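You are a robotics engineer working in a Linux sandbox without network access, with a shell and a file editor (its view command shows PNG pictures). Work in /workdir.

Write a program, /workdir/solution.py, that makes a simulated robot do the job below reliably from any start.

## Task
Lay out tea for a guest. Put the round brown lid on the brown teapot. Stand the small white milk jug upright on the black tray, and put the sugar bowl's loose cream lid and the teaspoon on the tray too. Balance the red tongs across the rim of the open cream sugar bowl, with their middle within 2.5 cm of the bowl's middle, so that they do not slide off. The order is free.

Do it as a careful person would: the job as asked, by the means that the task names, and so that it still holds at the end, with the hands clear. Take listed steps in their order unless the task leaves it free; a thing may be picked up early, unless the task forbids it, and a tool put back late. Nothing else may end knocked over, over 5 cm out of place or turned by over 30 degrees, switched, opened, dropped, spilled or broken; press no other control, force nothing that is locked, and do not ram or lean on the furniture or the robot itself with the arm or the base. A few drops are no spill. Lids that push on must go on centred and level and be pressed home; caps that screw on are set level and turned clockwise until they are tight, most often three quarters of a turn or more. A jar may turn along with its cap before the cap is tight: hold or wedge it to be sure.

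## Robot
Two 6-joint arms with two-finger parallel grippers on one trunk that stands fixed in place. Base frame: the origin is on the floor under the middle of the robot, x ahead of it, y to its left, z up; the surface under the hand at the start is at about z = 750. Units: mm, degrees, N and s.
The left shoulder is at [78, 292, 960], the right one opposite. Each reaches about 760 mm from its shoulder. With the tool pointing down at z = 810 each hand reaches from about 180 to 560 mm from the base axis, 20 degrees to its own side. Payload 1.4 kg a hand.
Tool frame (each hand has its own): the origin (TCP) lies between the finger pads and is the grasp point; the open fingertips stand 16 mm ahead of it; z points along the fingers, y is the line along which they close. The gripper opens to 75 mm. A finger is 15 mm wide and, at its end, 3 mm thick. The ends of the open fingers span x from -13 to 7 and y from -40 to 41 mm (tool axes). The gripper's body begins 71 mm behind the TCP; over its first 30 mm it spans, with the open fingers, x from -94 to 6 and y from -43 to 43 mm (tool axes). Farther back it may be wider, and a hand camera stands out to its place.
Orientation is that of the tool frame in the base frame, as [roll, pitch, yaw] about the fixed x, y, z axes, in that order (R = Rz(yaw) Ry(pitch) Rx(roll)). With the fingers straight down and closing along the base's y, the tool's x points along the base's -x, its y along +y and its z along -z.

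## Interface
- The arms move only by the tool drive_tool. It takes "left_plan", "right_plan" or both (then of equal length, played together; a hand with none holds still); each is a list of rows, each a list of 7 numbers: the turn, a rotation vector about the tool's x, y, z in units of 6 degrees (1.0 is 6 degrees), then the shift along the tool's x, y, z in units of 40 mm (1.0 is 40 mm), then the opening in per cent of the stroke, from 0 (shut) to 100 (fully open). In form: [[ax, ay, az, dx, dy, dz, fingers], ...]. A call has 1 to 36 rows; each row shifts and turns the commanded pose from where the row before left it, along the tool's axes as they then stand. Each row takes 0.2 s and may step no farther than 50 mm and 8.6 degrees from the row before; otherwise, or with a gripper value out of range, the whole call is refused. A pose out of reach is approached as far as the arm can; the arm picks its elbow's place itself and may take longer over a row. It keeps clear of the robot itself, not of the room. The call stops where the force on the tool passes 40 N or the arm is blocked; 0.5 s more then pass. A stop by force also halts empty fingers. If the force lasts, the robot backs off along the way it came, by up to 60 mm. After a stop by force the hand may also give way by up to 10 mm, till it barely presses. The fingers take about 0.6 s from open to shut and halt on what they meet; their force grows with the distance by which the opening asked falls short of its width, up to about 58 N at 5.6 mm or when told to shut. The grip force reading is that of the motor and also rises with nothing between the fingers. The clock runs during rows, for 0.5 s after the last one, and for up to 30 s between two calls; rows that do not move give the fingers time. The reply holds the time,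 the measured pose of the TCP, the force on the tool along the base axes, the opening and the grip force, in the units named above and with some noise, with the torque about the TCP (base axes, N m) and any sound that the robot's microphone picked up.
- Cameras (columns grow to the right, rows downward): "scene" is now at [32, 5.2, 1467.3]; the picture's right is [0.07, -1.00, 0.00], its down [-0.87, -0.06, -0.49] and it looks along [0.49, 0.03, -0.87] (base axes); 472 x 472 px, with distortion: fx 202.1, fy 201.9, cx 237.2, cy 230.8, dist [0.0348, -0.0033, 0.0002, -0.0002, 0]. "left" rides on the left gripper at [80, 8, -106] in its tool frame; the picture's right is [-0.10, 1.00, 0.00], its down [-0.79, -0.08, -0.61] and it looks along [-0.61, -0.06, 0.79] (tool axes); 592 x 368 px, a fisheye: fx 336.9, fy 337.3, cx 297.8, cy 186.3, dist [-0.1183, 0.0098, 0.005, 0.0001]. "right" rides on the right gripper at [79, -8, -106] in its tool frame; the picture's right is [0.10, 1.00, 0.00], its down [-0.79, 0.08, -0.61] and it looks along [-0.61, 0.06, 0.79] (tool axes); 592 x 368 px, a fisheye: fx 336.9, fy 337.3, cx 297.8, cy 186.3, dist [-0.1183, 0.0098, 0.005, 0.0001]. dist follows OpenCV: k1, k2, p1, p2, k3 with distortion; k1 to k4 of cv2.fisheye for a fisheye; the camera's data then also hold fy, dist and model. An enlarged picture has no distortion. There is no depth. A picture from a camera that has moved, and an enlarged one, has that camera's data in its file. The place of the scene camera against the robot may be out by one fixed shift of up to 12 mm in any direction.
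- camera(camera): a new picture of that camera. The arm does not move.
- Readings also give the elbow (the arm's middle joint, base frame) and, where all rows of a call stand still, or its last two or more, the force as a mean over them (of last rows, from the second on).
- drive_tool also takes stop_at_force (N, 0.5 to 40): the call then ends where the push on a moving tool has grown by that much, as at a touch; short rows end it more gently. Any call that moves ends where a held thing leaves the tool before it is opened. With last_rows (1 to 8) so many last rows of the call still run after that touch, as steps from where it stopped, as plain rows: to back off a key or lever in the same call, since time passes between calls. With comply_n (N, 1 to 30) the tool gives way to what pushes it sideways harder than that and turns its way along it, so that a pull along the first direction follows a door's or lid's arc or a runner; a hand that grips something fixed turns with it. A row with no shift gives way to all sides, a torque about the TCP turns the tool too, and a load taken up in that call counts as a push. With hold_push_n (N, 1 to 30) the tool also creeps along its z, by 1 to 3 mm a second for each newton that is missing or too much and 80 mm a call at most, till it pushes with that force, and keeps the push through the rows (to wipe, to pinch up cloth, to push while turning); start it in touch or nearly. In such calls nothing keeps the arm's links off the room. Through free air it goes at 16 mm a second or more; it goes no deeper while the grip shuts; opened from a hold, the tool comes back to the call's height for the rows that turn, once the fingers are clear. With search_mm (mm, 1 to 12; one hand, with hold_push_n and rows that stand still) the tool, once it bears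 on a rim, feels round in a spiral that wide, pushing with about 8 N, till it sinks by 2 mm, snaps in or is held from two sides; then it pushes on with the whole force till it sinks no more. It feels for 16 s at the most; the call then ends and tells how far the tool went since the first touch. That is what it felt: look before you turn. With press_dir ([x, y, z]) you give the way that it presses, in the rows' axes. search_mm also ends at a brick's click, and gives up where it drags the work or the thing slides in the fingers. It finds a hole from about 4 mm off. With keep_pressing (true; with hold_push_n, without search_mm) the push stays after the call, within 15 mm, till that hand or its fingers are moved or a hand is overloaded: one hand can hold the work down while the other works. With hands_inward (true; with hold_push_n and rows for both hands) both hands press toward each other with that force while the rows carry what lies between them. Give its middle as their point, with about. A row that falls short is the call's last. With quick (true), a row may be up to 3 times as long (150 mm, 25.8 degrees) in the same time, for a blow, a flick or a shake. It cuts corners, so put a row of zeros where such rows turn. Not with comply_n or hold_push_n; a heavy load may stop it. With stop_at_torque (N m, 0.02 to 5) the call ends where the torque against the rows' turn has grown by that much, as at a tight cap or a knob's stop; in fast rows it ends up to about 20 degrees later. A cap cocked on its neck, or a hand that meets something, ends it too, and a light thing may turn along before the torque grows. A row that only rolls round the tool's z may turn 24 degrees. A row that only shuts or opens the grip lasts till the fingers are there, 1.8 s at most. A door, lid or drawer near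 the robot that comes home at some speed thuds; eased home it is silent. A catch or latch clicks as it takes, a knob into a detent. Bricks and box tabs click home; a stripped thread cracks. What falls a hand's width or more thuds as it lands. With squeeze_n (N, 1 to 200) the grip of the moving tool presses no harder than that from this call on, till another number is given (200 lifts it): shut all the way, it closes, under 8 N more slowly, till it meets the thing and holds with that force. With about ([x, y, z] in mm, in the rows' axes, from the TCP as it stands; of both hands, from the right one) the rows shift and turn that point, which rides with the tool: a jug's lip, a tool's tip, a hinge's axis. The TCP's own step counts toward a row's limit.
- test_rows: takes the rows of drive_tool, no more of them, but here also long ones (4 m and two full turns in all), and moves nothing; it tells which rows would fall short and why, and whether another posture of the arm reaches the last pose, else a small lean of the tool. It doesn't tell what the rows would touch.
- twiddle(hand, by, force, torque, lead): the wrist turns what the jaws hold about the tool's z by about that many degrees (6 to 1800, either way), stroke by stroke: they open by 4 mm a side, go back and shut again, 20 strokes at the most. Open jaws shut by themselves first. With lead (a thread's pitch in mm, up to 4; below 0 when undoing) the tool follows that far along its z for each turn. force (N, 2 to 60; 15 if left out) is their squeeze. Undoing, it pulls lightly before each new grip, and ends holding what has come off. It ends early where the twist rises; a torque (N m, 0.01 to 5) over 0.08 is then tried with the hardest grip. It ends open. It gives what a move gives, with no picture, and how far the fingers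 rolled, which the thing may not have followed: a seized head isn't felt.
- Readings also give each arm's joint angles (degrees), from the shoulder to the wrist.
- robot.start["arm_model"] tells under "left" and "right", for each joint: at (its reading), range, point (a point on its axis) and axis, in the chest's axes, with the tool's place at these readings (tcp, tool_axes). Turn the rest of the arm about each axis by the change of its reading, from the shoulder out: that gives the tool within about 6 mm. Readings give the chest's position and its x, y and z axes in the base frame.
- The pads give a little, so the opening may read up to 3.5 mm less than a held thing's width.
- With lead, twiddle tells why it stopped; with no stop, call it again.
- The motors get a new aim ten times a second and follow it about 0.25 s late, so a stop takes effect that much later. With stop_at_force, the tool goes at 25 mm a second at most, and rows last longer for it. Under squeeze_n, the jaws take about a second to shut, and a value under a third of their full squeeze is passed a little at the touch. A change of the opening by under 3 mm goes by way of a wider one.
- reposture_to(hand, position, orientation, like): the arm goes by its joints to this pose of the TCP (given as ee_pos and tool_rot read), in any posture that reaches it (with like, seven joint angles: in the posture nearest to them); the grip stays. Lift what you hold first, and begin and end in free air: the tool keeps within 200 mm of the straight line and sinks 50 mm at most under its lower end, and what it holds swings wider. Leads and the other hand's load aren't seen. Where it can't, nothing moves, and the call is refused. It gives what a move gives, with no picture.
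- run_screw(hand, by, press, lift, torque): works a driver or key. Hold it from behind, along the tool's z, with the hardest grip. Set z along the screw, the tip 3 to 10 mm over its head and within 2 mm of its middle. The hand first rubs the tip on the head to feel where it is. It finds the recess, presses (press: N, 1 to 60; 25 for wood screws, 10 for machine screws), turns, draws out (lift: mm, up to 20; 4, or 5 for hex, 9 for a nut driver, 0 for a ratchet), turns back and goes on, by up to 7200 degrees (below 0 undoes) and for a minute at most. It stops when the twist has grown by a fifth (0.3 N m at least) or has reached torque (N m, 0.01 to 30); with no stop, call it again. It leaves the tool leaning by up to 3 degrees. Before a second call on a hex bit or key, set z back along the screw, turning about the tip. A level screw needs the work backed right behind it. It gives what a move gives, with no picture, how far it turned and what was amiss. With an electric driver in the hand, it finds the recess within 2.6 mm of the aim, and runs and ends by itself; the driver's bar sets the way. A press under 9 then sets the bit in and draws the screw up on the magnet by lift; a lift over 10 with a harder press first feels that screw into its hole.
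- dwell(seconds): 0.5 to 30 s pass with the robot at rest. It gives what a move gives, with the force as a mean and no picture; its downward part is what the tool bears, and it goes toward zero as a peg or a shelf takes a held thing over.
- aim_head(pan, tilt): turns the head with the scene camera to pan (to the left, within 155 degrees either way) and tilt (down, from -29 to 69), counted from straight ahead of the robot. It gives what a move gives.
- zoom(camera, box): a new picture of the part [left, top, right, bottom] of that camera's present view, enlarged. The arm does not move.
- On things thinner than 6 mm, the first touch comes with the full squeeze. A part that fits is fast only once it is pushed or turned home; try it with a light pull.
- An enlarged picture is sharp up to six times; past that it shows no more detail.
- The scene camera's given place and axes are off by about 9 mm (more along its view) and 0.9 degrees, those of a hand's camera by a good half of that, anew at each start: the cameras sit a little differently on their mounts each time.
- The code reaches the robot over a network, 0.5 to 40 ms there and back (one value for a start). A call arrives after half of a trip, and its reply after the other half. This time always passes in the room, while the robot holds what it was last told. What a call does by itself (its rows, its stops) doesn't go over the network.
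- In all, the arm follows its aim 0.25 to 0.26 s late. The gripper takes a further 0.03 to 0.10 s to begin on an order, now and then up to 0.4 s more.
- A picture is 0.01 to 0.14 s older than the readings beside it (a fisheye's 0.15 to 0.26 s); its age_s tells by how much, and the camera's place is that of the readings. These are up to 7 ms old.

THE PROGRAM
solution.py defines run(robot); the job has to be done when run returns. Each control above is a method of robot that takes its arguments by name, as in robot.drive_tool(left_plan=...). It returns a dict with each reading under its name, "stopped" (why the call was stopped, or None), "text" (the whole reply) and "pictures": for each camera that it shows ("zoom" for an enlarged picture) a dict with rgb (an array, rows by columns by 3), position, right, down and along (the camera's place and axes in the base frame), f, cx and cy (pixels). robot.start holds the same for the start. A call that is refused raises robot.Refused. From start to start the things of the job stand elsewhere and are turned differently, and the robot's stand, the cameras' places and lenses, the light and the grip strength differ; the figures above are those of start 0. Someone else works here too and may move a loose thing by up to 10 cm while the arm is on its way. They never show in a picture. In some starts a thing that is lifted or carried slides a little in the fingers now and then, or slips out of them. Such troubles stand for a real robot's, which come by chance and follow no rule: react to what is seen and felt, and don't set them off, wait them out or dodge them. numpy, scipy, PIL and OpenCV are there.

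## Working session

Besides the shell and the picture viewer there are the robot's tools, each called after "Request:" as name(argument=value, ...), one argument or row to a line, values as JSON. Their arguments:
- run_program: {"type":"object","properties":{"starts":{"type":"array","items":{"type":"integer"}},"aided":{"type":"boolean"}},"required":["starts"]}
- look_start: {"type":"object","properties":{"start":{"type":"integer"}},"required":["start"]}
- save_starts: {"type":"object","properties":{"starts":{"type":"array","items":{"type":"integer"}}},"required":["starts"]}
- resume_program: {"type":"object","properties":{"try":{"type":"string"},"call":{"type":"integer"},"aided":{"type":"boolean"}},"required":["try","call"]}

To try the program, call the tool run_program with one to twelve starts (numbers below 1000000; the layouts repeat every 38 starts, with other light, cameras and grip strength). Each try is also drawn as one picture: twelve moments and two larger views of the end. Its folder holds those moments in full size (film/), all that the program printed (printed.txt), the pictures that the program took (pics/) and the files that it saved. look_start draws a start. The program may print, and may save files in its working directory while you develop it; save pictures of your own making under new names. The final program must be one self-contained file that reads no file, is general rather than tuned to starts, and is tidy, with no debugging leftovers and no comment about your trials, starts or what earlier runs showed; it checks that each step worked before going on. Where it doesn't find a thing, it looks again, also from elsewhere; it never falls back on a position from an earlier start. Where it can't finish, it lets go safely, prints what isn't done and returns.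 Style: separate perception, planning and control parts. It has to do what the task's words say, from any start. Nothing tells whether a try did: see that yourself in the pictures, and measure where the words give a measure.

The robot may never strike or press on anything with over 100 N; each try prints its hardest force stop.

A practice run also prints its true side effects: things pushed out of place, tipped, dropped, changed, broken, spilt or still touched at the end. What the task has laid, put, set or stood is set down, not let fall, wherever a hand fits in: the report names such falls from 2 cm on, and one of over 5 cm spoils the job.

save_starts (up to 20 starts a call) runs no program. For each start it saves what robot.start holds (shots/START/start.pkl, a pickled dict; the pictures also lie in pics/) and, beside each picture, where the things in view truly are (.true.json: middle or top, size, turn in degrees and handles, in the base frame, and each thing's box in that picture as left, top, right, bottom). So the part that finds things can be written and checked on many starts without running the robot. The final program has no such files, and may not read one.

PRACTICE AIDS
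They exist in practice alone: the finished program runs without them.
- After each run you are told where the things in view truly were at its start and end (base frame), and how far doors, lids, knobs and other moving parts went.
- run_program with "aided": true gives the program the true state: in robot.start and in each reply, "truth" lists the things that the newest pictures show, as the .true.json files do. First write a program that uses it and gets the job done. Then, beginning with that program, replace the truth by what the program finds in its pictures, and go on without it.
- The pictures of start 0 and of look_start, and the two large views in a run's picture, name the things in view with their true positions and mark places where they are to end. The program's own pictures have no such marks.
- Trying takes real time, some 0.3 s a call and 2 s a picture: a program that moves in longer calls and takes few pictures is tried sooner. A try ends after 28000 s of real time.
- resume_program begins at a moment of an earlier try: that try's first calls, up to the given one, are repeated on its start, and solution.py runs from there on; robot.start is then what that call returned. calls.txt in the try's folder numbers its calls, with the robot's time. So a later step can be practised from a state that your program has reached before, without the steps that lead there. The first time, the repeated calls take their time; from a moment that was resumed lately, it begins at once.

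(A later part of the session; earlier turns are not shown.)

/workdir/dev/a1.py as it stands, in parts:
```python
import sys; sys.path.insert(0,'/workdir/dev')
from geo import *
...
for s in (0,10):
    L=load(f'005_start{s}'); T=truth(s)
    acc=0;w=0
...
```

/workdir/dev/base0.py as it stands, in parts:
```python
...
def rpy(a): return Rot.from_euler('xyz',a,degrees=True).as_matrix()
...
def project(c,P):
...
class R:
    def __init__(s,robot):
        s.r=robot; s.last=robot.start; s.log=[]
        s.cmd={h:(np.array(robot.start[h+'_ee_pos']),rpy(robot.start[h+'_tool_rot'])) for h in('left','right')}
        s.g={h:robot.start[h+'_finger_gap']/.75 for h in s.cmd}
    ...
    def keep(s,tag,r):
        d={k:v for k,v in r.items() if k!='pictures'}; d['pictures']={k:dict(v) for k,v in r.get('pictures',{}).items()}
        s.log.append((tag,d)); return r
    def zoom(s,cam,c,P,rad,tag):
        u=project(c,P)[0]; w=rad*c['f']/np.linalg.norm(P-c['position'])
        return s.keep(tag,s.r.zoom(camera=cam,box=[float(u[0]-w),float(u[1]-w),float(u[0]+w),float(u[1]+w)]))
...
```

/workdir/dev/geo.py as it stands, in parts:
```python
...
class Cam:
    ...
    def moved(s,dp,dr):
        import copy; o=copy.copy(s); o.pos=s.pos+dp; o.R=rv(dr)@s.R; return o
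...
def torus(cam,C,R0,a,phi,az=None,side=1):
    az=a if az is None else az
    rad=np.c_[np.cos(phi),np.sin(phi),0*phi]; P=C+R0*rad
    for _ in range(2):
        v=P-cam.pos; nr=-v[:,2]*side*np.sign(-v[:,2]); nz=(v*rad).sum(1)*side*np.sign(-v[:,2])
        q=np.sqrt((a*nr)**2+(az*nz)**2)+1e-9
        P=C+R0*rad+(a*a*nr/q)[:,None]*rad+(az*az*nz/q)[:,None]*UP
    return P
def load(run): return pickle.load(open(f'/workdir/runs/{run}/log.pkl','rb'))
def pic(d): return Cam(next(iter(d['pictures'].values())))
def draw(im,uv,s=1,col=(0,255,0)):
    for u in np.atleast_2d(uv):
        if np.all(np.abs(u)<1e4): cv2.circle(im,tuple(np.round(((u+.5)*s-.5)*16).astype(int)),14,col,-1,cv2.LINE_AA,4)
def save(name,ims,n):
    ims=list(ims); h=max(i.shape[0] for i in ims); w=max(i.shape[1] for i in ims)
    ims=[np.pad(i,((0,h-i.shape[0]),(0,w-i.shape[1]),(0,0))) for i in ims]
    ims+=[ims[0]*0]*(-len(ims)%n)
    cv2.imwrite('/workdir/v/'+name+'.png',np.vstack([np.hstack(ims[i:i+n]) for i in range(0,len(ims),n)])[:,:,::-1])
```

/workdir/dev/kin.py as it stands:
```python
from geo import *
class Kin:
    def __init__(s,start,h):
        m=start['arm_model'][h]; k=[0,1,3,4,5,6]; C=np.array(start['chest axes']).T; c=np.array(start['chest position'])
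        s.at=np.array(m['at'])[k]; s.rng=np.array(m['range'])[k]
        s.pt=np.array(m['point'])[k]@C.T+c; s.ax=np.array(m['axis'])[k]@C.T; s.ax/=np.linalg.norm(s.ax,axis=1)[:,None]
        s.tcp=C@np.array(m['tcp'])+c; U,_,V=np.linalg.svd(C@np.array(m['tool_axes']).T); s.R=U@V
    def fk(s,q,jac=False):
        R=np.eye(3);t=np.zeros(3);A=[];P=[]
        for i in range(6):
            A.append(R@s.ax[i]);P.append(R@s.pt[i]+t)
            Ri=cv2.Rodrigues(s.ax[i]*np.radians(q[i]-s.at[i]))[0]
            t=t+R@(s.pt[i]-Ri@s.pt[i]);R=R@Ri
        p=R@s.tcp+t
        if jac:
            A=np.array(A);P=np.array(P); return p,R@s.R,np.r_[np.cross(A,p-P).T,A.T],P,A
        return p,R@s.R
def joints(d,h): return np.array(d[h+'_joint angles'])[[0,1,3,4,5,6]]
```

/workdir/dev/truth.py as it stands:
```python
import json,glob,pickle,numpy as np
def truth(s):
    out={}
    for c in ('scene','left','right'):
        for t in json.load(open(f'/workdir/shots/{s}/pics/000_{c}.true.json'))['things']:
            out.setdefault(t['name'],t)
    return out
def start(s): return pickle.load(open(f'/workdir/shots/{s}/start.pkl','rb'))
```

Request:
run_program(
  starts=[10],
  aided=true,
)

```text
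start 10: the program crashed; ended at 9 s after 10 calls; force stops 0; side effects: none; picture: runs/006_start10/film.png
truly, at the start (base frame, mm): teapot lid middle [576.0, 179.0, 770.0], turned 115.0 degrees; teapot middle [577.0, 350.0, 797.0], turned 0.0 degrees; milk jug middle [538.0, -68.0, 800.0], turned 94.0 degrees; tea tray top [332.0, -256.0, 755.0], turned 97.0 degrees; sugar bowl lid middle [535.0, 68.0, 768.0], turned -79.0 degrees; teaspoon middle [404.0, 21.0, 757.0], turned 93.0 degrees; tongs middle [379.0, 464.0, 765.0], turned -90.0 degrees; sugar bowl middle [312.0, 206.0, 782.0], turned 9.0 degrees; leather tray middle [332.0, -256.0, 761.0], turned 97.0 degrees; top desk drawer middle [409.0, 80.0, 613.0], slid to 0.0 (shut 0.0, open 360.0); stoneware cup middle [719.0, 275.0, 785.0], turned 44.0 degrees; stoneware cup middle [719.0, 187.0, 785.0], turned 111.0 degrees
truly, at the end (base frame, mm): teapot lid middle [576.0, 179.0, 770.0], turned 115.0 degrees; teapot middle [577.0, 350.0, 797.0], turned 0.0 degrees; milk jug middle [538.0, -68.0, 800.0], turned 94.0 degrees; tea tray top [332.0, -256.0, 755.0], turned 97.0 degrees; sugar bowl lid middle [535.0, 68.0, 768.0], turned -79.0 degrees; teaspoon middle [404.0, 21.0, 757.0], turned 93.0 degrees; tongs middle [379.0, 464.0, 765.0], turned -90.0 degrees; sugar bowl middle [312.0, 206.0, 782.0], turned 9.0 degrees; leather tray middle [332.0, -256.0, 761.0], turned 97.0 degrees; tea bag middle [497.0, -510.0, 760.0]; top desk drawer middle [409.0, 80.0, 613.0], slid to 0.0 (shut 0.0, open 360.0); mobile phone middle [563.0, 579.0, 755.0], turned -84.0 degrees; stoneware cup middle [719.0, 275.0, 785.0], turned 44.0 degrees; tea bag middle [560.0, -508.0, 760.0]; stoneware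 cup middle [719.0, 187.0, 785.0], turned 111.0 degrees; bamboo dish middle [560.0, -508.0, 757.0], turned -89.0 degrees
truly, parts that move: top desk drawer slides from 0 (shut) to 360 (open) mm: 0 at the start, 0 to 0 on the way, 0 at the end
Traceback (most recent call last):
  File "solution.py", line 57, in run
    s.move('left',[330,300,900],down(0,0)); see('left',['tongs'])
                                            ~~~^^^^^^^^^^^^^^^^^^
  File "solution.py", line 55, in see
    for n in names: s.zoom(h,r['pictures'][h],np.array(T[n]['centre']),rad*(1.6 if n in('teapot','tongs','milk jug','teaspoon') else 1),n)
                    ~~~~~~^^^^^^^^^^^^^^^^^^^^^^^^^^^^^^^^^^^^^^^^^^^^^^^^^^^^^^^^^^^^^^^^^^^^^^^^^^^^^^^^^^^^^^^^^^^^^^^^^^^^^^^^^^^^^^^^
  File "solution.py", line 42, in zoom
    return s.keep(tag,s.r.zoom(camera=cam,box=[float(u[0]-w),float(u[1]-w),float(u[0]+w),float(u[1]+w)]))
                      ~~~~~~~~^^^^^^^^^^^^^^^^^^^^^^^^^^^^^^^^^^^^^^^^^^^^^^^^^^^^^^^^^^^^^^^^^^^^^^^^^^
Refused: -2.7832102820513 is not a number from 0 to 368
```

```bash
cd /workdir; python3 - <<'EOF'
s=open('dev/base0.py').read()
s=s.replace("        return s.keep(tag,s.r.zoom(","        H,W=c['rgb'].shape[:2]; w=min(w,H/2-1); u=np.clip(u,w+.5,[W-w-.5,H-w-.5])\n        return s.keep(tag,s.r.zoom(")
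open('dev/base0.py','w').write(s)
EOF
cat dev/base0.py dev/e3.py > solution.py; python3 -m py_compile solution.py
```

```text
(no output)
```

Request:
run_program(
  starts=[10],
  aided=true,
)

```text
start 10: the program ran to its end; ended at 33 s after 40 calls; force stops 0; side effects: none; picture: runs/007_start10/film.png
truly, at the start (base frame, mm): teapot lid middle [576.0, 179.0, 770.0], turned 115.0 degrees; teapot middle [577.0, 350.0, 797.0], turned 0.0 degrees; milk jug middle [538.0, -68.0, 800.0], turned 94.0 degrees; tea tray top [332.0, -256.0, 755.0], turned 97.0 degrees; sugar bowl lid middle [535.0, 68.0, 768.0], turned -79.0 degrees; teaspoon middle [404.0, 21.0, 757.0], turned 93.0 degrees; tongs middle [379.0, 464.0, 765.0], turned -90.0 degrees; sugar bowl middle [312.0, 206.0, 782.0], turned 9.0 degrees; leather tray middle [332.0, -256.0, 761.0], turned 97.0 degrees; top desk drawer middle [409.0, 80.0, 613.0], slid to 0.0 (shut 0.0, open 360.0); stoneware cup middle [719.0, 275.0, 785.0], turned 44.0 degrees; stoneware cup middle [719.0, 187.0, 785.0], turned 111.0 degrees
truly, at the end (base frame, mm): teapot lid middle [576.0, 179.0, 770.0], turned 115.0 degrees; teapot middle [588.0, 351.0, 797.0], turned 2.0 degrees; milk jug middle [538.0, -68.0, 800.0], turned 94.0 degrees; tea tray top [332.0, -256.0, 755.0], turned 97.0 degrees; sugar bowl lid middle [535.0, 68.0, 768.0], turned -79.0 degrees; teaspoon middle [404.0, 21.0, 757.0], turned 93.0 degrees; tongs middle [379.0, 464.0, 765.0], turned -90.0 degrees; sugar bowl middle [312.0, 206.0, 782.0], turned 9.0 degrees; leather tray middle [332.0, -256.0, 761.0], turned 97.0 degrees; top desk drawer middle [409.0, 80.0, 613.0], slid to 0.0 (shut 0.0, open 360.0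); desk light switch rocker middle [80.0, 734.0, 1143.0], turned to 7.0 degrees (shut -7.0, open 7.0); cleaning cloth middle [645.0, -261.0, 755.0], its own corners [[497.0, -212.0, 751.0], [633.0, -395.0, 751.0], [776.0, -320.0, 754.0], [644.0, -142.0, 773.0]], 66% lying open; kettle switch middle [751.0, -1.0, 765.0], turned to 0.0 degrees (shut 0.0, open 14.0); mobile phone middle [563.0, 579.0, 755.0], turned -84.0 degrees; tea bag middle [497.0, -510.0, 760.0]; electric kettle middle [761.0, 60.0, 824.0], turned -99.0 degrees
truly, parts that move: top desk drawer slides from 0 (shut) to 360 (open) mm: 0 at the start, 0 to 0 on the way, 0 at the end; earbud case lid turns from 0 (shut) to 100 (open) degrees: -0 at the start, -0 to -0 on the way, -0 at the end; kettle lid turns from 0 (shut) to 80 (open) degrees: 0 at the start, 0 to 0 on the way, 0 at the end; kettle switch turns from 0 (shut) to 14 (open) degrees: 0 at the start, 0 to 0 on the way, 0 at the end; desk light switch rocker turns from -7 (shut) to 7 (open) degrees: 7 at the start, 7 to 7 on the way, 7 at the end; kettle lid button slides from 0 (shut) to 3 (open) mm: -0 at the start, -0 to -0 on the way, -0 at the end
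```

```bash
cd /workdir; cut -c1-100 runs/007_start10/out.txt; python3 -c "
import sys; sys.path.insert(0,'dev')
from geo import *
L=load('007_start10')
ims=[cv2.resize(pic(d).rgb,(500,500),interpolation=cv2.INTER_AREA) for t,d in L if 'zoom' in d['pictures']]
save('a',ims,4)
"
```

```text
 left t 6.3 cmd [380 330 950] err [0.9 0.1 3.8] [-0.5 -0.5  0.3] F [-3.0, 0.9, -0.1] q [-5.9, 2.0, 0
 left t 8.5 cmd [330 300 900] err [3.1 1.  3.2] [-0.2 -1.  -0. ] F [0.5, 0.3, 0.1] q [-0.3, 11.4, 0.
 left t 11.3 cmd [400 400 920] err [ 0.7  0.5 -1.4] [-0.   0.8  0.2] F [3.6, 0.0, -1.3] q [-20.4, -2
 left t 12.4 cmd [470 380 830] err [ 5.1  2.5 13.1] [ 0.1 -2.  -0.2] F [-6.4, 0.3, 5.5] q [-14.3, 16
 left t 15.0 cmd [470 330 830] err [-0.9  2.4  0.8] [ 0.1 -0.2  0.7] F [-3.3, -1.9, 1.5] q [-12.6, 2
 left t 17.3 cmd [470 330 920] err [-2.7  1.6 -7.6] [-0.1  1.   0.6] F [1.8, -0.3, -3.5] q [-12.5, 1
 left t 19.0 cmd [330 420 920] err [ 3.1  1.4 -0.5] [-0.  -0.5 -0.5] F [5.3, 0.4, 0.6] q [-25.4, -0.
 left t 20.5 cmd [330 420 810] err [1.2 0.8 3.2] [ 0.2 -0.4  0.1] F [-1.1, 0.4, 2.2] q [-26.5, 12.5,
 left t 23.2 cmd [330 420 950] err [-0.9 -0.4 -4.6] [-0.4  0.5 -0.1] F [-4.0, -1.3, -4.1] q [-25.3, 
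 left t 25.3 cmd [ 220  480 1000] err [ 0.5 -2.2 -0.8] [-0.1 -0.1 -0.7] F [-2.2, -4.0, -1.5] q [-47.
 right t 28.2 cmd [ 380 -200  920] err [-3.7 -2.9 -1.5] [-0.3  0.9 -0.7] F [-2.2, -1.8, -0.2] q [15.
 right t 29.3 cmd [ 450 -170  830] err [1.3 0.5 4.8] [-0.2 -0.3 -0.3] F [-4.0, -0.3, 2.4] q [13.2, 1
 right t 31.8 cmd [ 350 -100  830] err [ 3.3  1.1 -1.5] [ 0.3 -0.   0.1] F [4.9, 1.4, -1.3] q [33.2,
```

View /workdir/v/a.png

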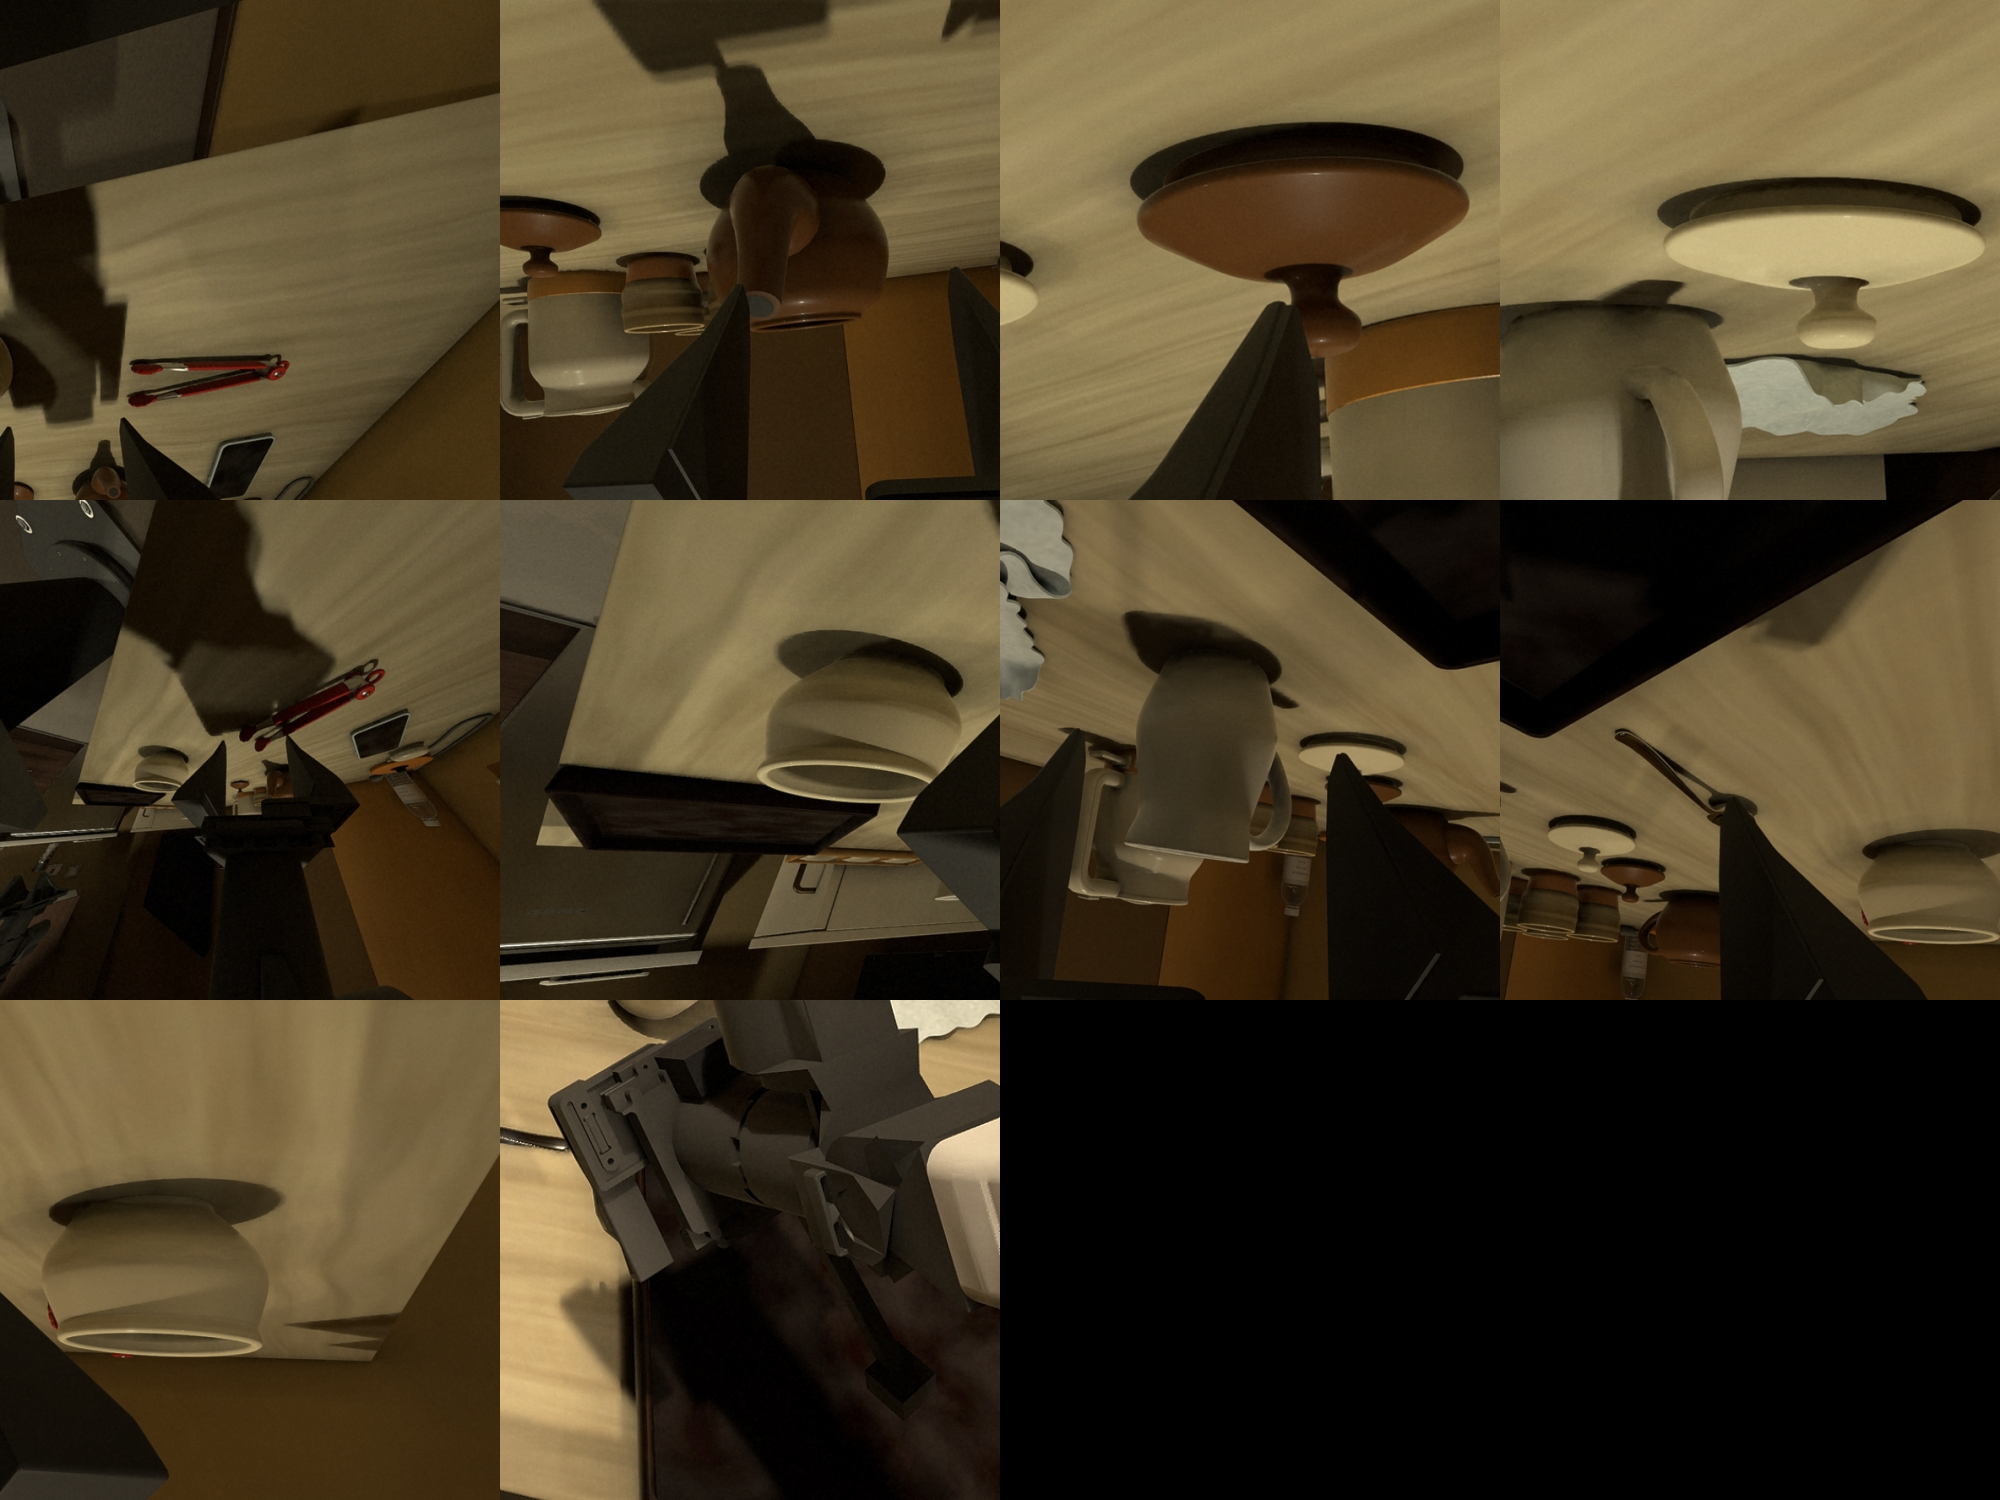

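```bash
cd /workdir; cat > dev/fit.py <<'EOF'
from kin import *
from truth import *
from scipy.ndimage import gaussian_filter1d
np.set_printoptions(precision=2,suppress=True,linewidth=160)
def feat(cam,kind):
    if not hasattr(cam,'F'): cam.F={}
    if kind not in cam.F:
        im=cv2.GaussianBlur(cam.rgb.astype(np.float32),(0,0),0.8)
        cam.F[kind]={'red':lambda:2*np.log((im[...,0]+8)/(im[...,1]+8)),'lum':lambda:np.log(im.mean(2)+20),'dark':lambda:-np.log(im.mean(2)+20)}[kind]()
    return cam.F[kind]
def normals(uv):
    t=np.roll(uv,-1,0)-np.roll(uv,1,0); n=np.c_[t[:,1],-t[:,0]]; n/=np.linalg.norm(n,axis=1)[:,None]+1e-9
    return n*np.sign(((uv-uv.mean(0))*n).sum())
def edges(F,uv,n,w,thr=0.02):
    s=np.arange(-w-1,w+1.01,.5); P=uv[:,None]+s[None,:,None]*n[:,None]
    v=map_coordinates(F,[P[...,1],P[...,0]],order=1,mode='constant',cval=np.nan)
    g=(v[:,:-2]-v[:,2:]); ok=np.isfinite(g).all(1); g=np.nan_to_num(g)
    i=np.argmax(g*np.exp(-.5*(s[1:-1]/w)**2),1); r=np.arange(len(g)); ok&=(i>0)&(i<g.shape[1]-1); i=np.clip(i,1,g.shape[1]-2)
    a,b,c=g[r,i-1],g[r,i],g[r,i+1]; d=np.clip(.5*(a-c)/np.minimum(a-2*b+c,-1e-6),-1,1)
    return uv+(s[1:-1][i]+.5*d)[:,None]*n, ok&(b>thr)
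def coarse(F,uv,n,w,clip=.15):
    gy,gx=np.gradient(cv2.GaussianBlur(F,(0,0),1.2)); H,W=F.shape
    d=np.arange(-w,w+1); S=np.zeros((len(d),len(d)))
    for p,m in zip(np.round(uv).astype(int),n):
        ys=np.clip(p[1]+d,0,H-1);xs=np.clip(p[0]+d,0,W-1)
        S+=np.clip(-(gx[np.ix_(ys,xs)]*m[0]+gy[np.ix_(ys,xs)]*m[1]),-clip/3,clip/3)
    i,j=np.unravel_index(S.argmax(),S.shape); return np.array([d[j],d[i]]),S.max()/len(uv)/(clip/3)
PHI=np.linspace(0,2*np.pi,72,endpoint=False)
# name: thing, R0, a, z, side, feature
RINGS={'tlid':['teapot lid',34.5,2,759.5,1,'red'],'slid':['sugar bowl lid',37,2,759,1,'lum'],
 'bowl_o':['sugar bowl',37,2,813,1,'lum'],'bowl_i':['sugar bowl',37,2,813,-1,'dark'],'pot':['teapot',33,2,842,-1,'dark'],
 'jug_o':['milk jug',30,1.5,848.5,1,'lum'],'jug_i':['milk jug',30,1.5,848.5,-1,'dark']}
OFF={'teapot':0.,'milk jug':-19.}
def centre(T,n,z,off=OFF):
    t=T[n];a=np.radians(t['yaw']);o=off.get(n,0); return np.array([t['centre'][0]+o*np.cos(a),t['centre'][1]+o*np.sin(a),z])
EOF
cat > dev/a2.py <<'EOF'
import sys; sys.path.insert(0,'/workdir/dev')
from fit import *
runs={0:'005_start0',3:'005_start3',10:'005_start10',17:'005_start17',1:'004_start1'}
obs=[]
for si,(s,run) in enumerate(runs.items()):
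    L=load(run);T=truth(s)
    for k,(n,R0,a,z,side,f) in RINGS.items():
        cam=pic([d for t,d in L if t==n][0]); F=feat(cam,f); C=centre(T,n,z)
        best=None
        for dr in (-3,-2,-1,0,1,2,3):
            uv=cam.project(torus(cam,C,R0+dr,a,PHI,side=side)); nn=normals(uv); sh,sc=coarse(F,uv,nn,70)
            if best is None or sc>best[0]: best=(sc,uv+sh,nn,dr)
        sc,uv,nn,dr=best
        e,ok=edges(F,uv,nn,4)
        if 'jug' in k: ok&=np.cos(PHI-np.radians(T[n]['yaw']))>-.4
        obs.append((si,k,cam,T,e,nn,ok))
keys=list(RINGS)
things=['teapot lid','sugar bowl lid','sugar bowl','teapot','milk jug']
def unpack(x):
    cams=x[:30].reshape(5,6); R=dict(zip(keys,x[30:37])); Z=dict(zip(things,x[37:42])); off={'teapot':x[42],'milk jug':x[43]}
    return cams,R,Z,off
x0=np.r_[np.zeros(30),[RINGS[k][1] for k in keys],[759.5,759,813,842,848.5],0,-19]
def res(x,full=False):
    cams,R,Z,off=unpack(x); out=[]
    for si,k,cam,T,e,nn,ok in obs:
        n,_,a,_,side,f=RINGS[k]; c=cam.moved(cams[si,:3],cams[si,3:])
        uv=c.project(torus(c,centre(T,n,Z[n],off),R[k],a,PHI,side=side))
        out.append(((uv-e)*nn).sum(1)[ok])
    if full: return out
    return np.r_[np.concatenate(out),(cams/[10,10,10,.6,.6,.6]).ravel(),(x[37:42]-x0[37:42])*[3,3,30,30,30]]
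r=least_squares(res,x0); r=least_squares(res,r.x,loss='soft_l1',f_scale=1)
cams,R,Z,off=unpack(r.x); print(cams,{k:round(v,2) for k,v in R.items()},{k:round(v,2) for k,v in Z.items()},off,sep='\n')
print(np.array([np.median(np.abs(o)) for o in res(r.x,True)]).reshape(5,-1))
pickle.dump(dict(zip(runs,cams)),open('/workdir/dev/scenecal.pkl','wb'))
ims=[]
for si,k,cam,T,e,nn,ok in obs:
    if si in(2,) :
        n,_,a,_,side,f=RINGS[k]; c=cam.moved(cams[si,:3],cams[si,3:]); uv=c.project(torus(c,centre(T,n,Z[n],off),R[k],a,PHI,side=side))
        im=cv2.resize(cam.rgb,None,fx=2,fy=2); draw(im,uv,2); draw(im,e[ok],2,(255,0,255)); m=np.maximum((uv.mean(0)*2).astype(int),190); ims.append(im[m[1]-190:m[1]+190,m[0]-190:m[0]+190])
save('a',ims,4)
EOF
python3 dev/a2.py
```

```text
[[ -1.11 -16.13 -27.5    1.51   0.24  -0.49]
 [ -6.79  -4.32   3.7    0.03  -1.19  -0.76]
 [ -3.69  -0.06   2.76  -0.24  -0.4    0.93]
 [-20.17 -14.03   6.3    0.12  -0.61   0.02]
 [ -0.69 -16.24  -6.01  -0.11   0.03  -0.92]]
{'tlid': np.float64(34.29), 'slid': np.float64(37.23), 'bowl_o': np.float64(36.91), 'bowl_i': np.float64(37.41), 'pot': np.float64(34.71), 'jug_o': np.float64(29.33), 'jug_i': np.float64(29.67)}
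{'teapot lid': np.float64(758.46), 'sugar bowl lid': np.float64(758.01), 'sugar bowl': np.float64(813.06), 'teapot': np.float64(841.18), 'milk jug': np.float64(848.51)}
{'teapot': np.float64(2.7791590428765445), 'milk jug': np.float64(-18.45186154254991)}
[[0.17 0.39 0.24 0.58 0.41 0.32 0.31]
 [0.24 0.45 0.25 0.62 0.39 0.28 0.26]
 [0.13 0.2  0.28 0.32 0.18 0.15 0.23]
 [0.16 0.31 0.24 0.21 0.38 0.16 0.4 ]
 [0.34 0.2  0.3  0.26 0.62 0.21 0.15]]
```

View /workdir/v/a.png

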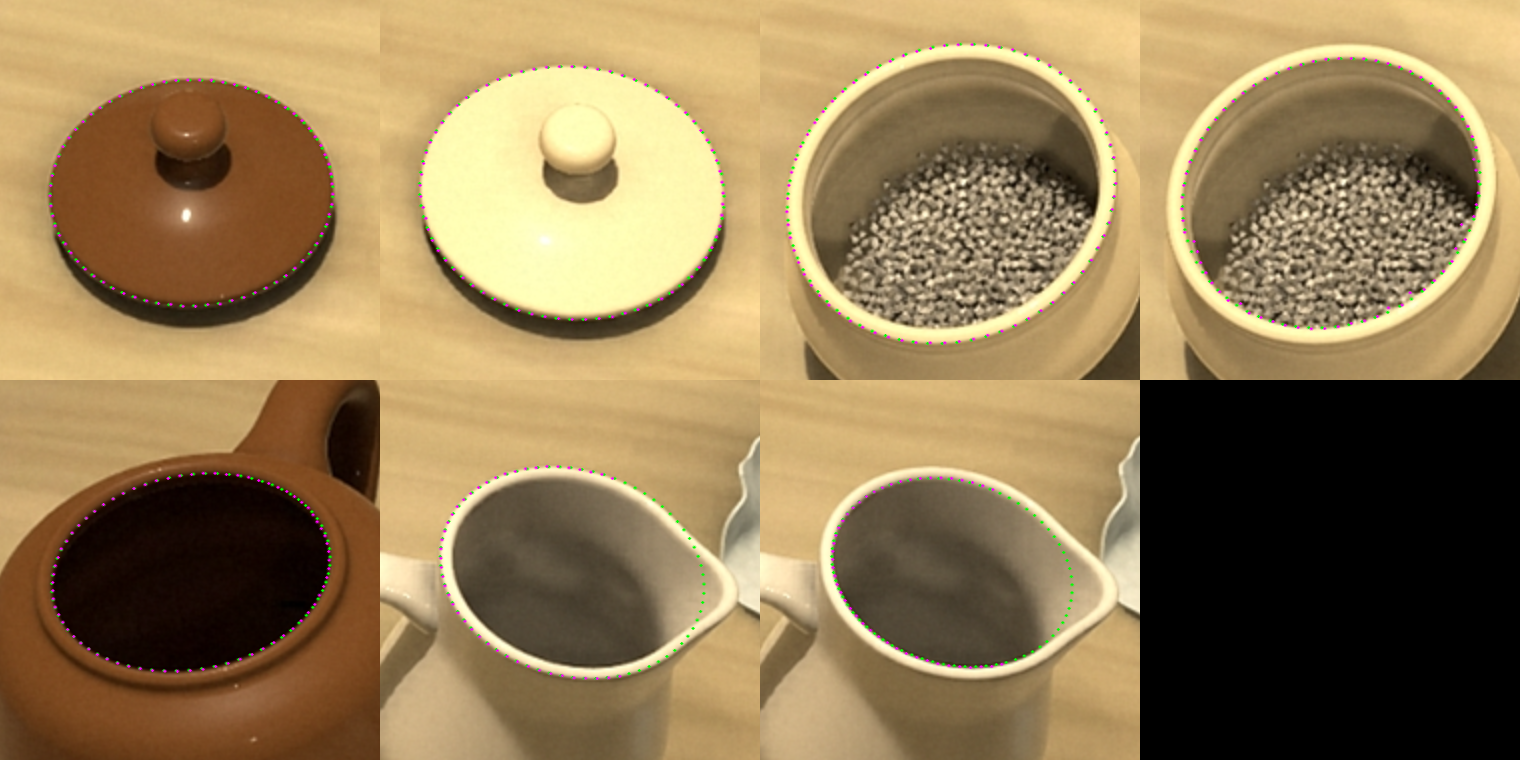

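```bash
cd /workdir; python3 - <<'EOF'
s=open('dev/fit.py').read()
i=s.index("RINGS="); j=s.index("def centre")
s=s[:i]+"""RINGS={'tlid':['teapot lid',34.3,2,758.5,1,'red'],'slid':['sugar bowl lid',37.2,2,758,1,'lum'],
 'bowl_o':['sugar bowl',36.9,2,813,1,'lum'],'bowl_i':['sugar bowl',37.4,2,813,-1,'dark'],'pot':['teapot',34.7,2,841.2,-1,'dark'],
 'jug_o':['milk jug',29.3,1.5,848.5,1,'lum'],'jug_i':['milk jug',29.7,1.5,848.5,-1,'dark']}
OFF={'teapot':2.8,'milk jug':-18.45}
"""+s[j:]
open('dev/fit.py','w').write(s)
EOF
cat > dev/a3.py <<'EOF'
import sys; sys.path.insert(0,'/workdir/dev')
from fit import *
def solve(cam,T,mask,x=None):
    x=np.zeros(6) if x is None else x
    H,W=mask.shape
    def cont(c,k):
        n,R0,a,z,side,f=RINGS[k]; return c.project(torus(c,centre(T,n,z),R0,a,PHI,side=side))
    def vis(uv):
        i=np.round(uv).astype(int); ok=(i[:,0]>3)&(i[:,0]<W-4)&(i[:,1]>3)&(i[:,1]<H-4); ok[ok]=~mask[i[ok,1],i[ok,0]]; return ok
    G={f:np.gradient(cv2.GaussianBlur(feat(cam,f),(0,0),2.)) for f in('red','lum','dark')}
    def score(x):
        c=cam.moved(x[:3],x[3:]); s=0
        for k in RINGS:
            uv=cont(c,k);n=normals(uv);ok=vis(uv);i=np.round(uv[ok]).astype(int);gy,gx=G[RINGS[k][5]]
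            s+=np.clip(-(gx[i[:,1],i[:,0]]*n[ok,0]+gy[i[:,1],i[:,0]]*n[ok,1]),-.04,.04).sum()
        return s
    # per-ring shifts, then consensus
    c=cam.moved(x[:3],x[3:]); M=[]
    for k in RINGS:
        uv=cont(c,k);n=normals(uv);ok=vis(uv)
        if ok.sum()>25:
            sh,sc=coarse(feat(cam,RINGS[k][5]),uv[ok],n[ok],28)
            if sc>.5: M.append((k,uv.mean(0)+sh))
    import itertools
    best=(score(x),x)
    for m in (1,2,3):
      for sub in itertools.combinations(M,m):
        f=lambda y:np.r_[np.concatenate([cont(cam.moved(y[:3],y[3:]),k).mean(0)-u for k,u in sub]),(y-x)/[10,10,10,3,3,3]]
        y=least_squares(f,x,max_nfev=5).x; sc=score(y)
        if sc>best[0]: best=(sc,y)
    x=best[1]
    for w in (6,4,3,2):
        c=cam.moved(x[:3],x[3:]); O=[]
        for k in RINGS:
            uv=cont(c,k);n=normals(uv);e,ok=edges(feat(cam,RINGS[k][5]),uv,n,w,.03);ok&=vis(uv)
            if 'jug' in k: ok&=np.cos(PHI-np.radians(T['milk jug']['yaw']))>-.4
            if ok.sum()>15: O.append((k,e,n,ok))
        if not O: return None
        f=lambda y:np.r_[np.concatenate([((cont(cam.moved(y[:3],y[3:]),k)-e)*n).sum(1)[ok] for k,e,n,ok in O]),y/[20,20,20,5,5,5]]
        r=least_squares(f,x,loss='cauchy',f_scale=.3*w/2); x=r.x
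    cov=np.linalg.inv(r.jac.T@r.jac)
    return x,np.median(np.abs(r.fun)),np.sqrt(np.diag(cov)),len({RINGS[o[0]][0] for o in O}),O
if __name__=='__main__':
  out=[]
  for s in (0,3,10,17):
    L=load(f'005_start{s}');T=truth(s)
    for h in('left','right'):
        D=[d for t,d in L if t=='cam '+h][:14]
        mask=cv2.dilate((np.percentile([pic(d).rgb.mean(2) for d in D],90,axis=0)<75).astype(np.uint8),np.ones((5,5)))>0
        for d in D:
            cam=pic(d); r=solve(cam,T,mask)
            if r is None: continue
            x,med,sd,n,O=r; R=rpy(d[h+'_tool_rot']); p=np.array(d[h+'_ee_pos'])
            tcp=cam.pos+x[:3]+rv(x[3:])@(p-cam.pos)-p
            if n>=3 and med<.4:
                print(s,h,joints(d,h).round(),'tcp',tcp.round(1),'rot',x[3:].round(1),'tool',(R.T@tcp).round(1),(R.T@x[3:]).round(1),'m%.2f'%med,'sd%.1f'%sd[:3].max(),n)
                out.append((s,h,joints(d,h),p,R,cam.pos,x,sd))
  pickle.dump(out,open('/workdir/dev/handcal.pkl','wb'))
EOF
time python3 dev/a3.py
```

```text
Traceback (most recent call last):
  File "/workdir/dev/a3.py", line 53, in <module>
    x,med,sd,n,O=r; R=rpy(d[h+'_tool_rot']); p=np.array(d[h+'_ee_pos'])
                          ~^^^^^^^^^^^^^^^
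KeyError: 'left_tool_rot'

real	0m1.223s
user	0m0.874s
sys	0m0.189s
```

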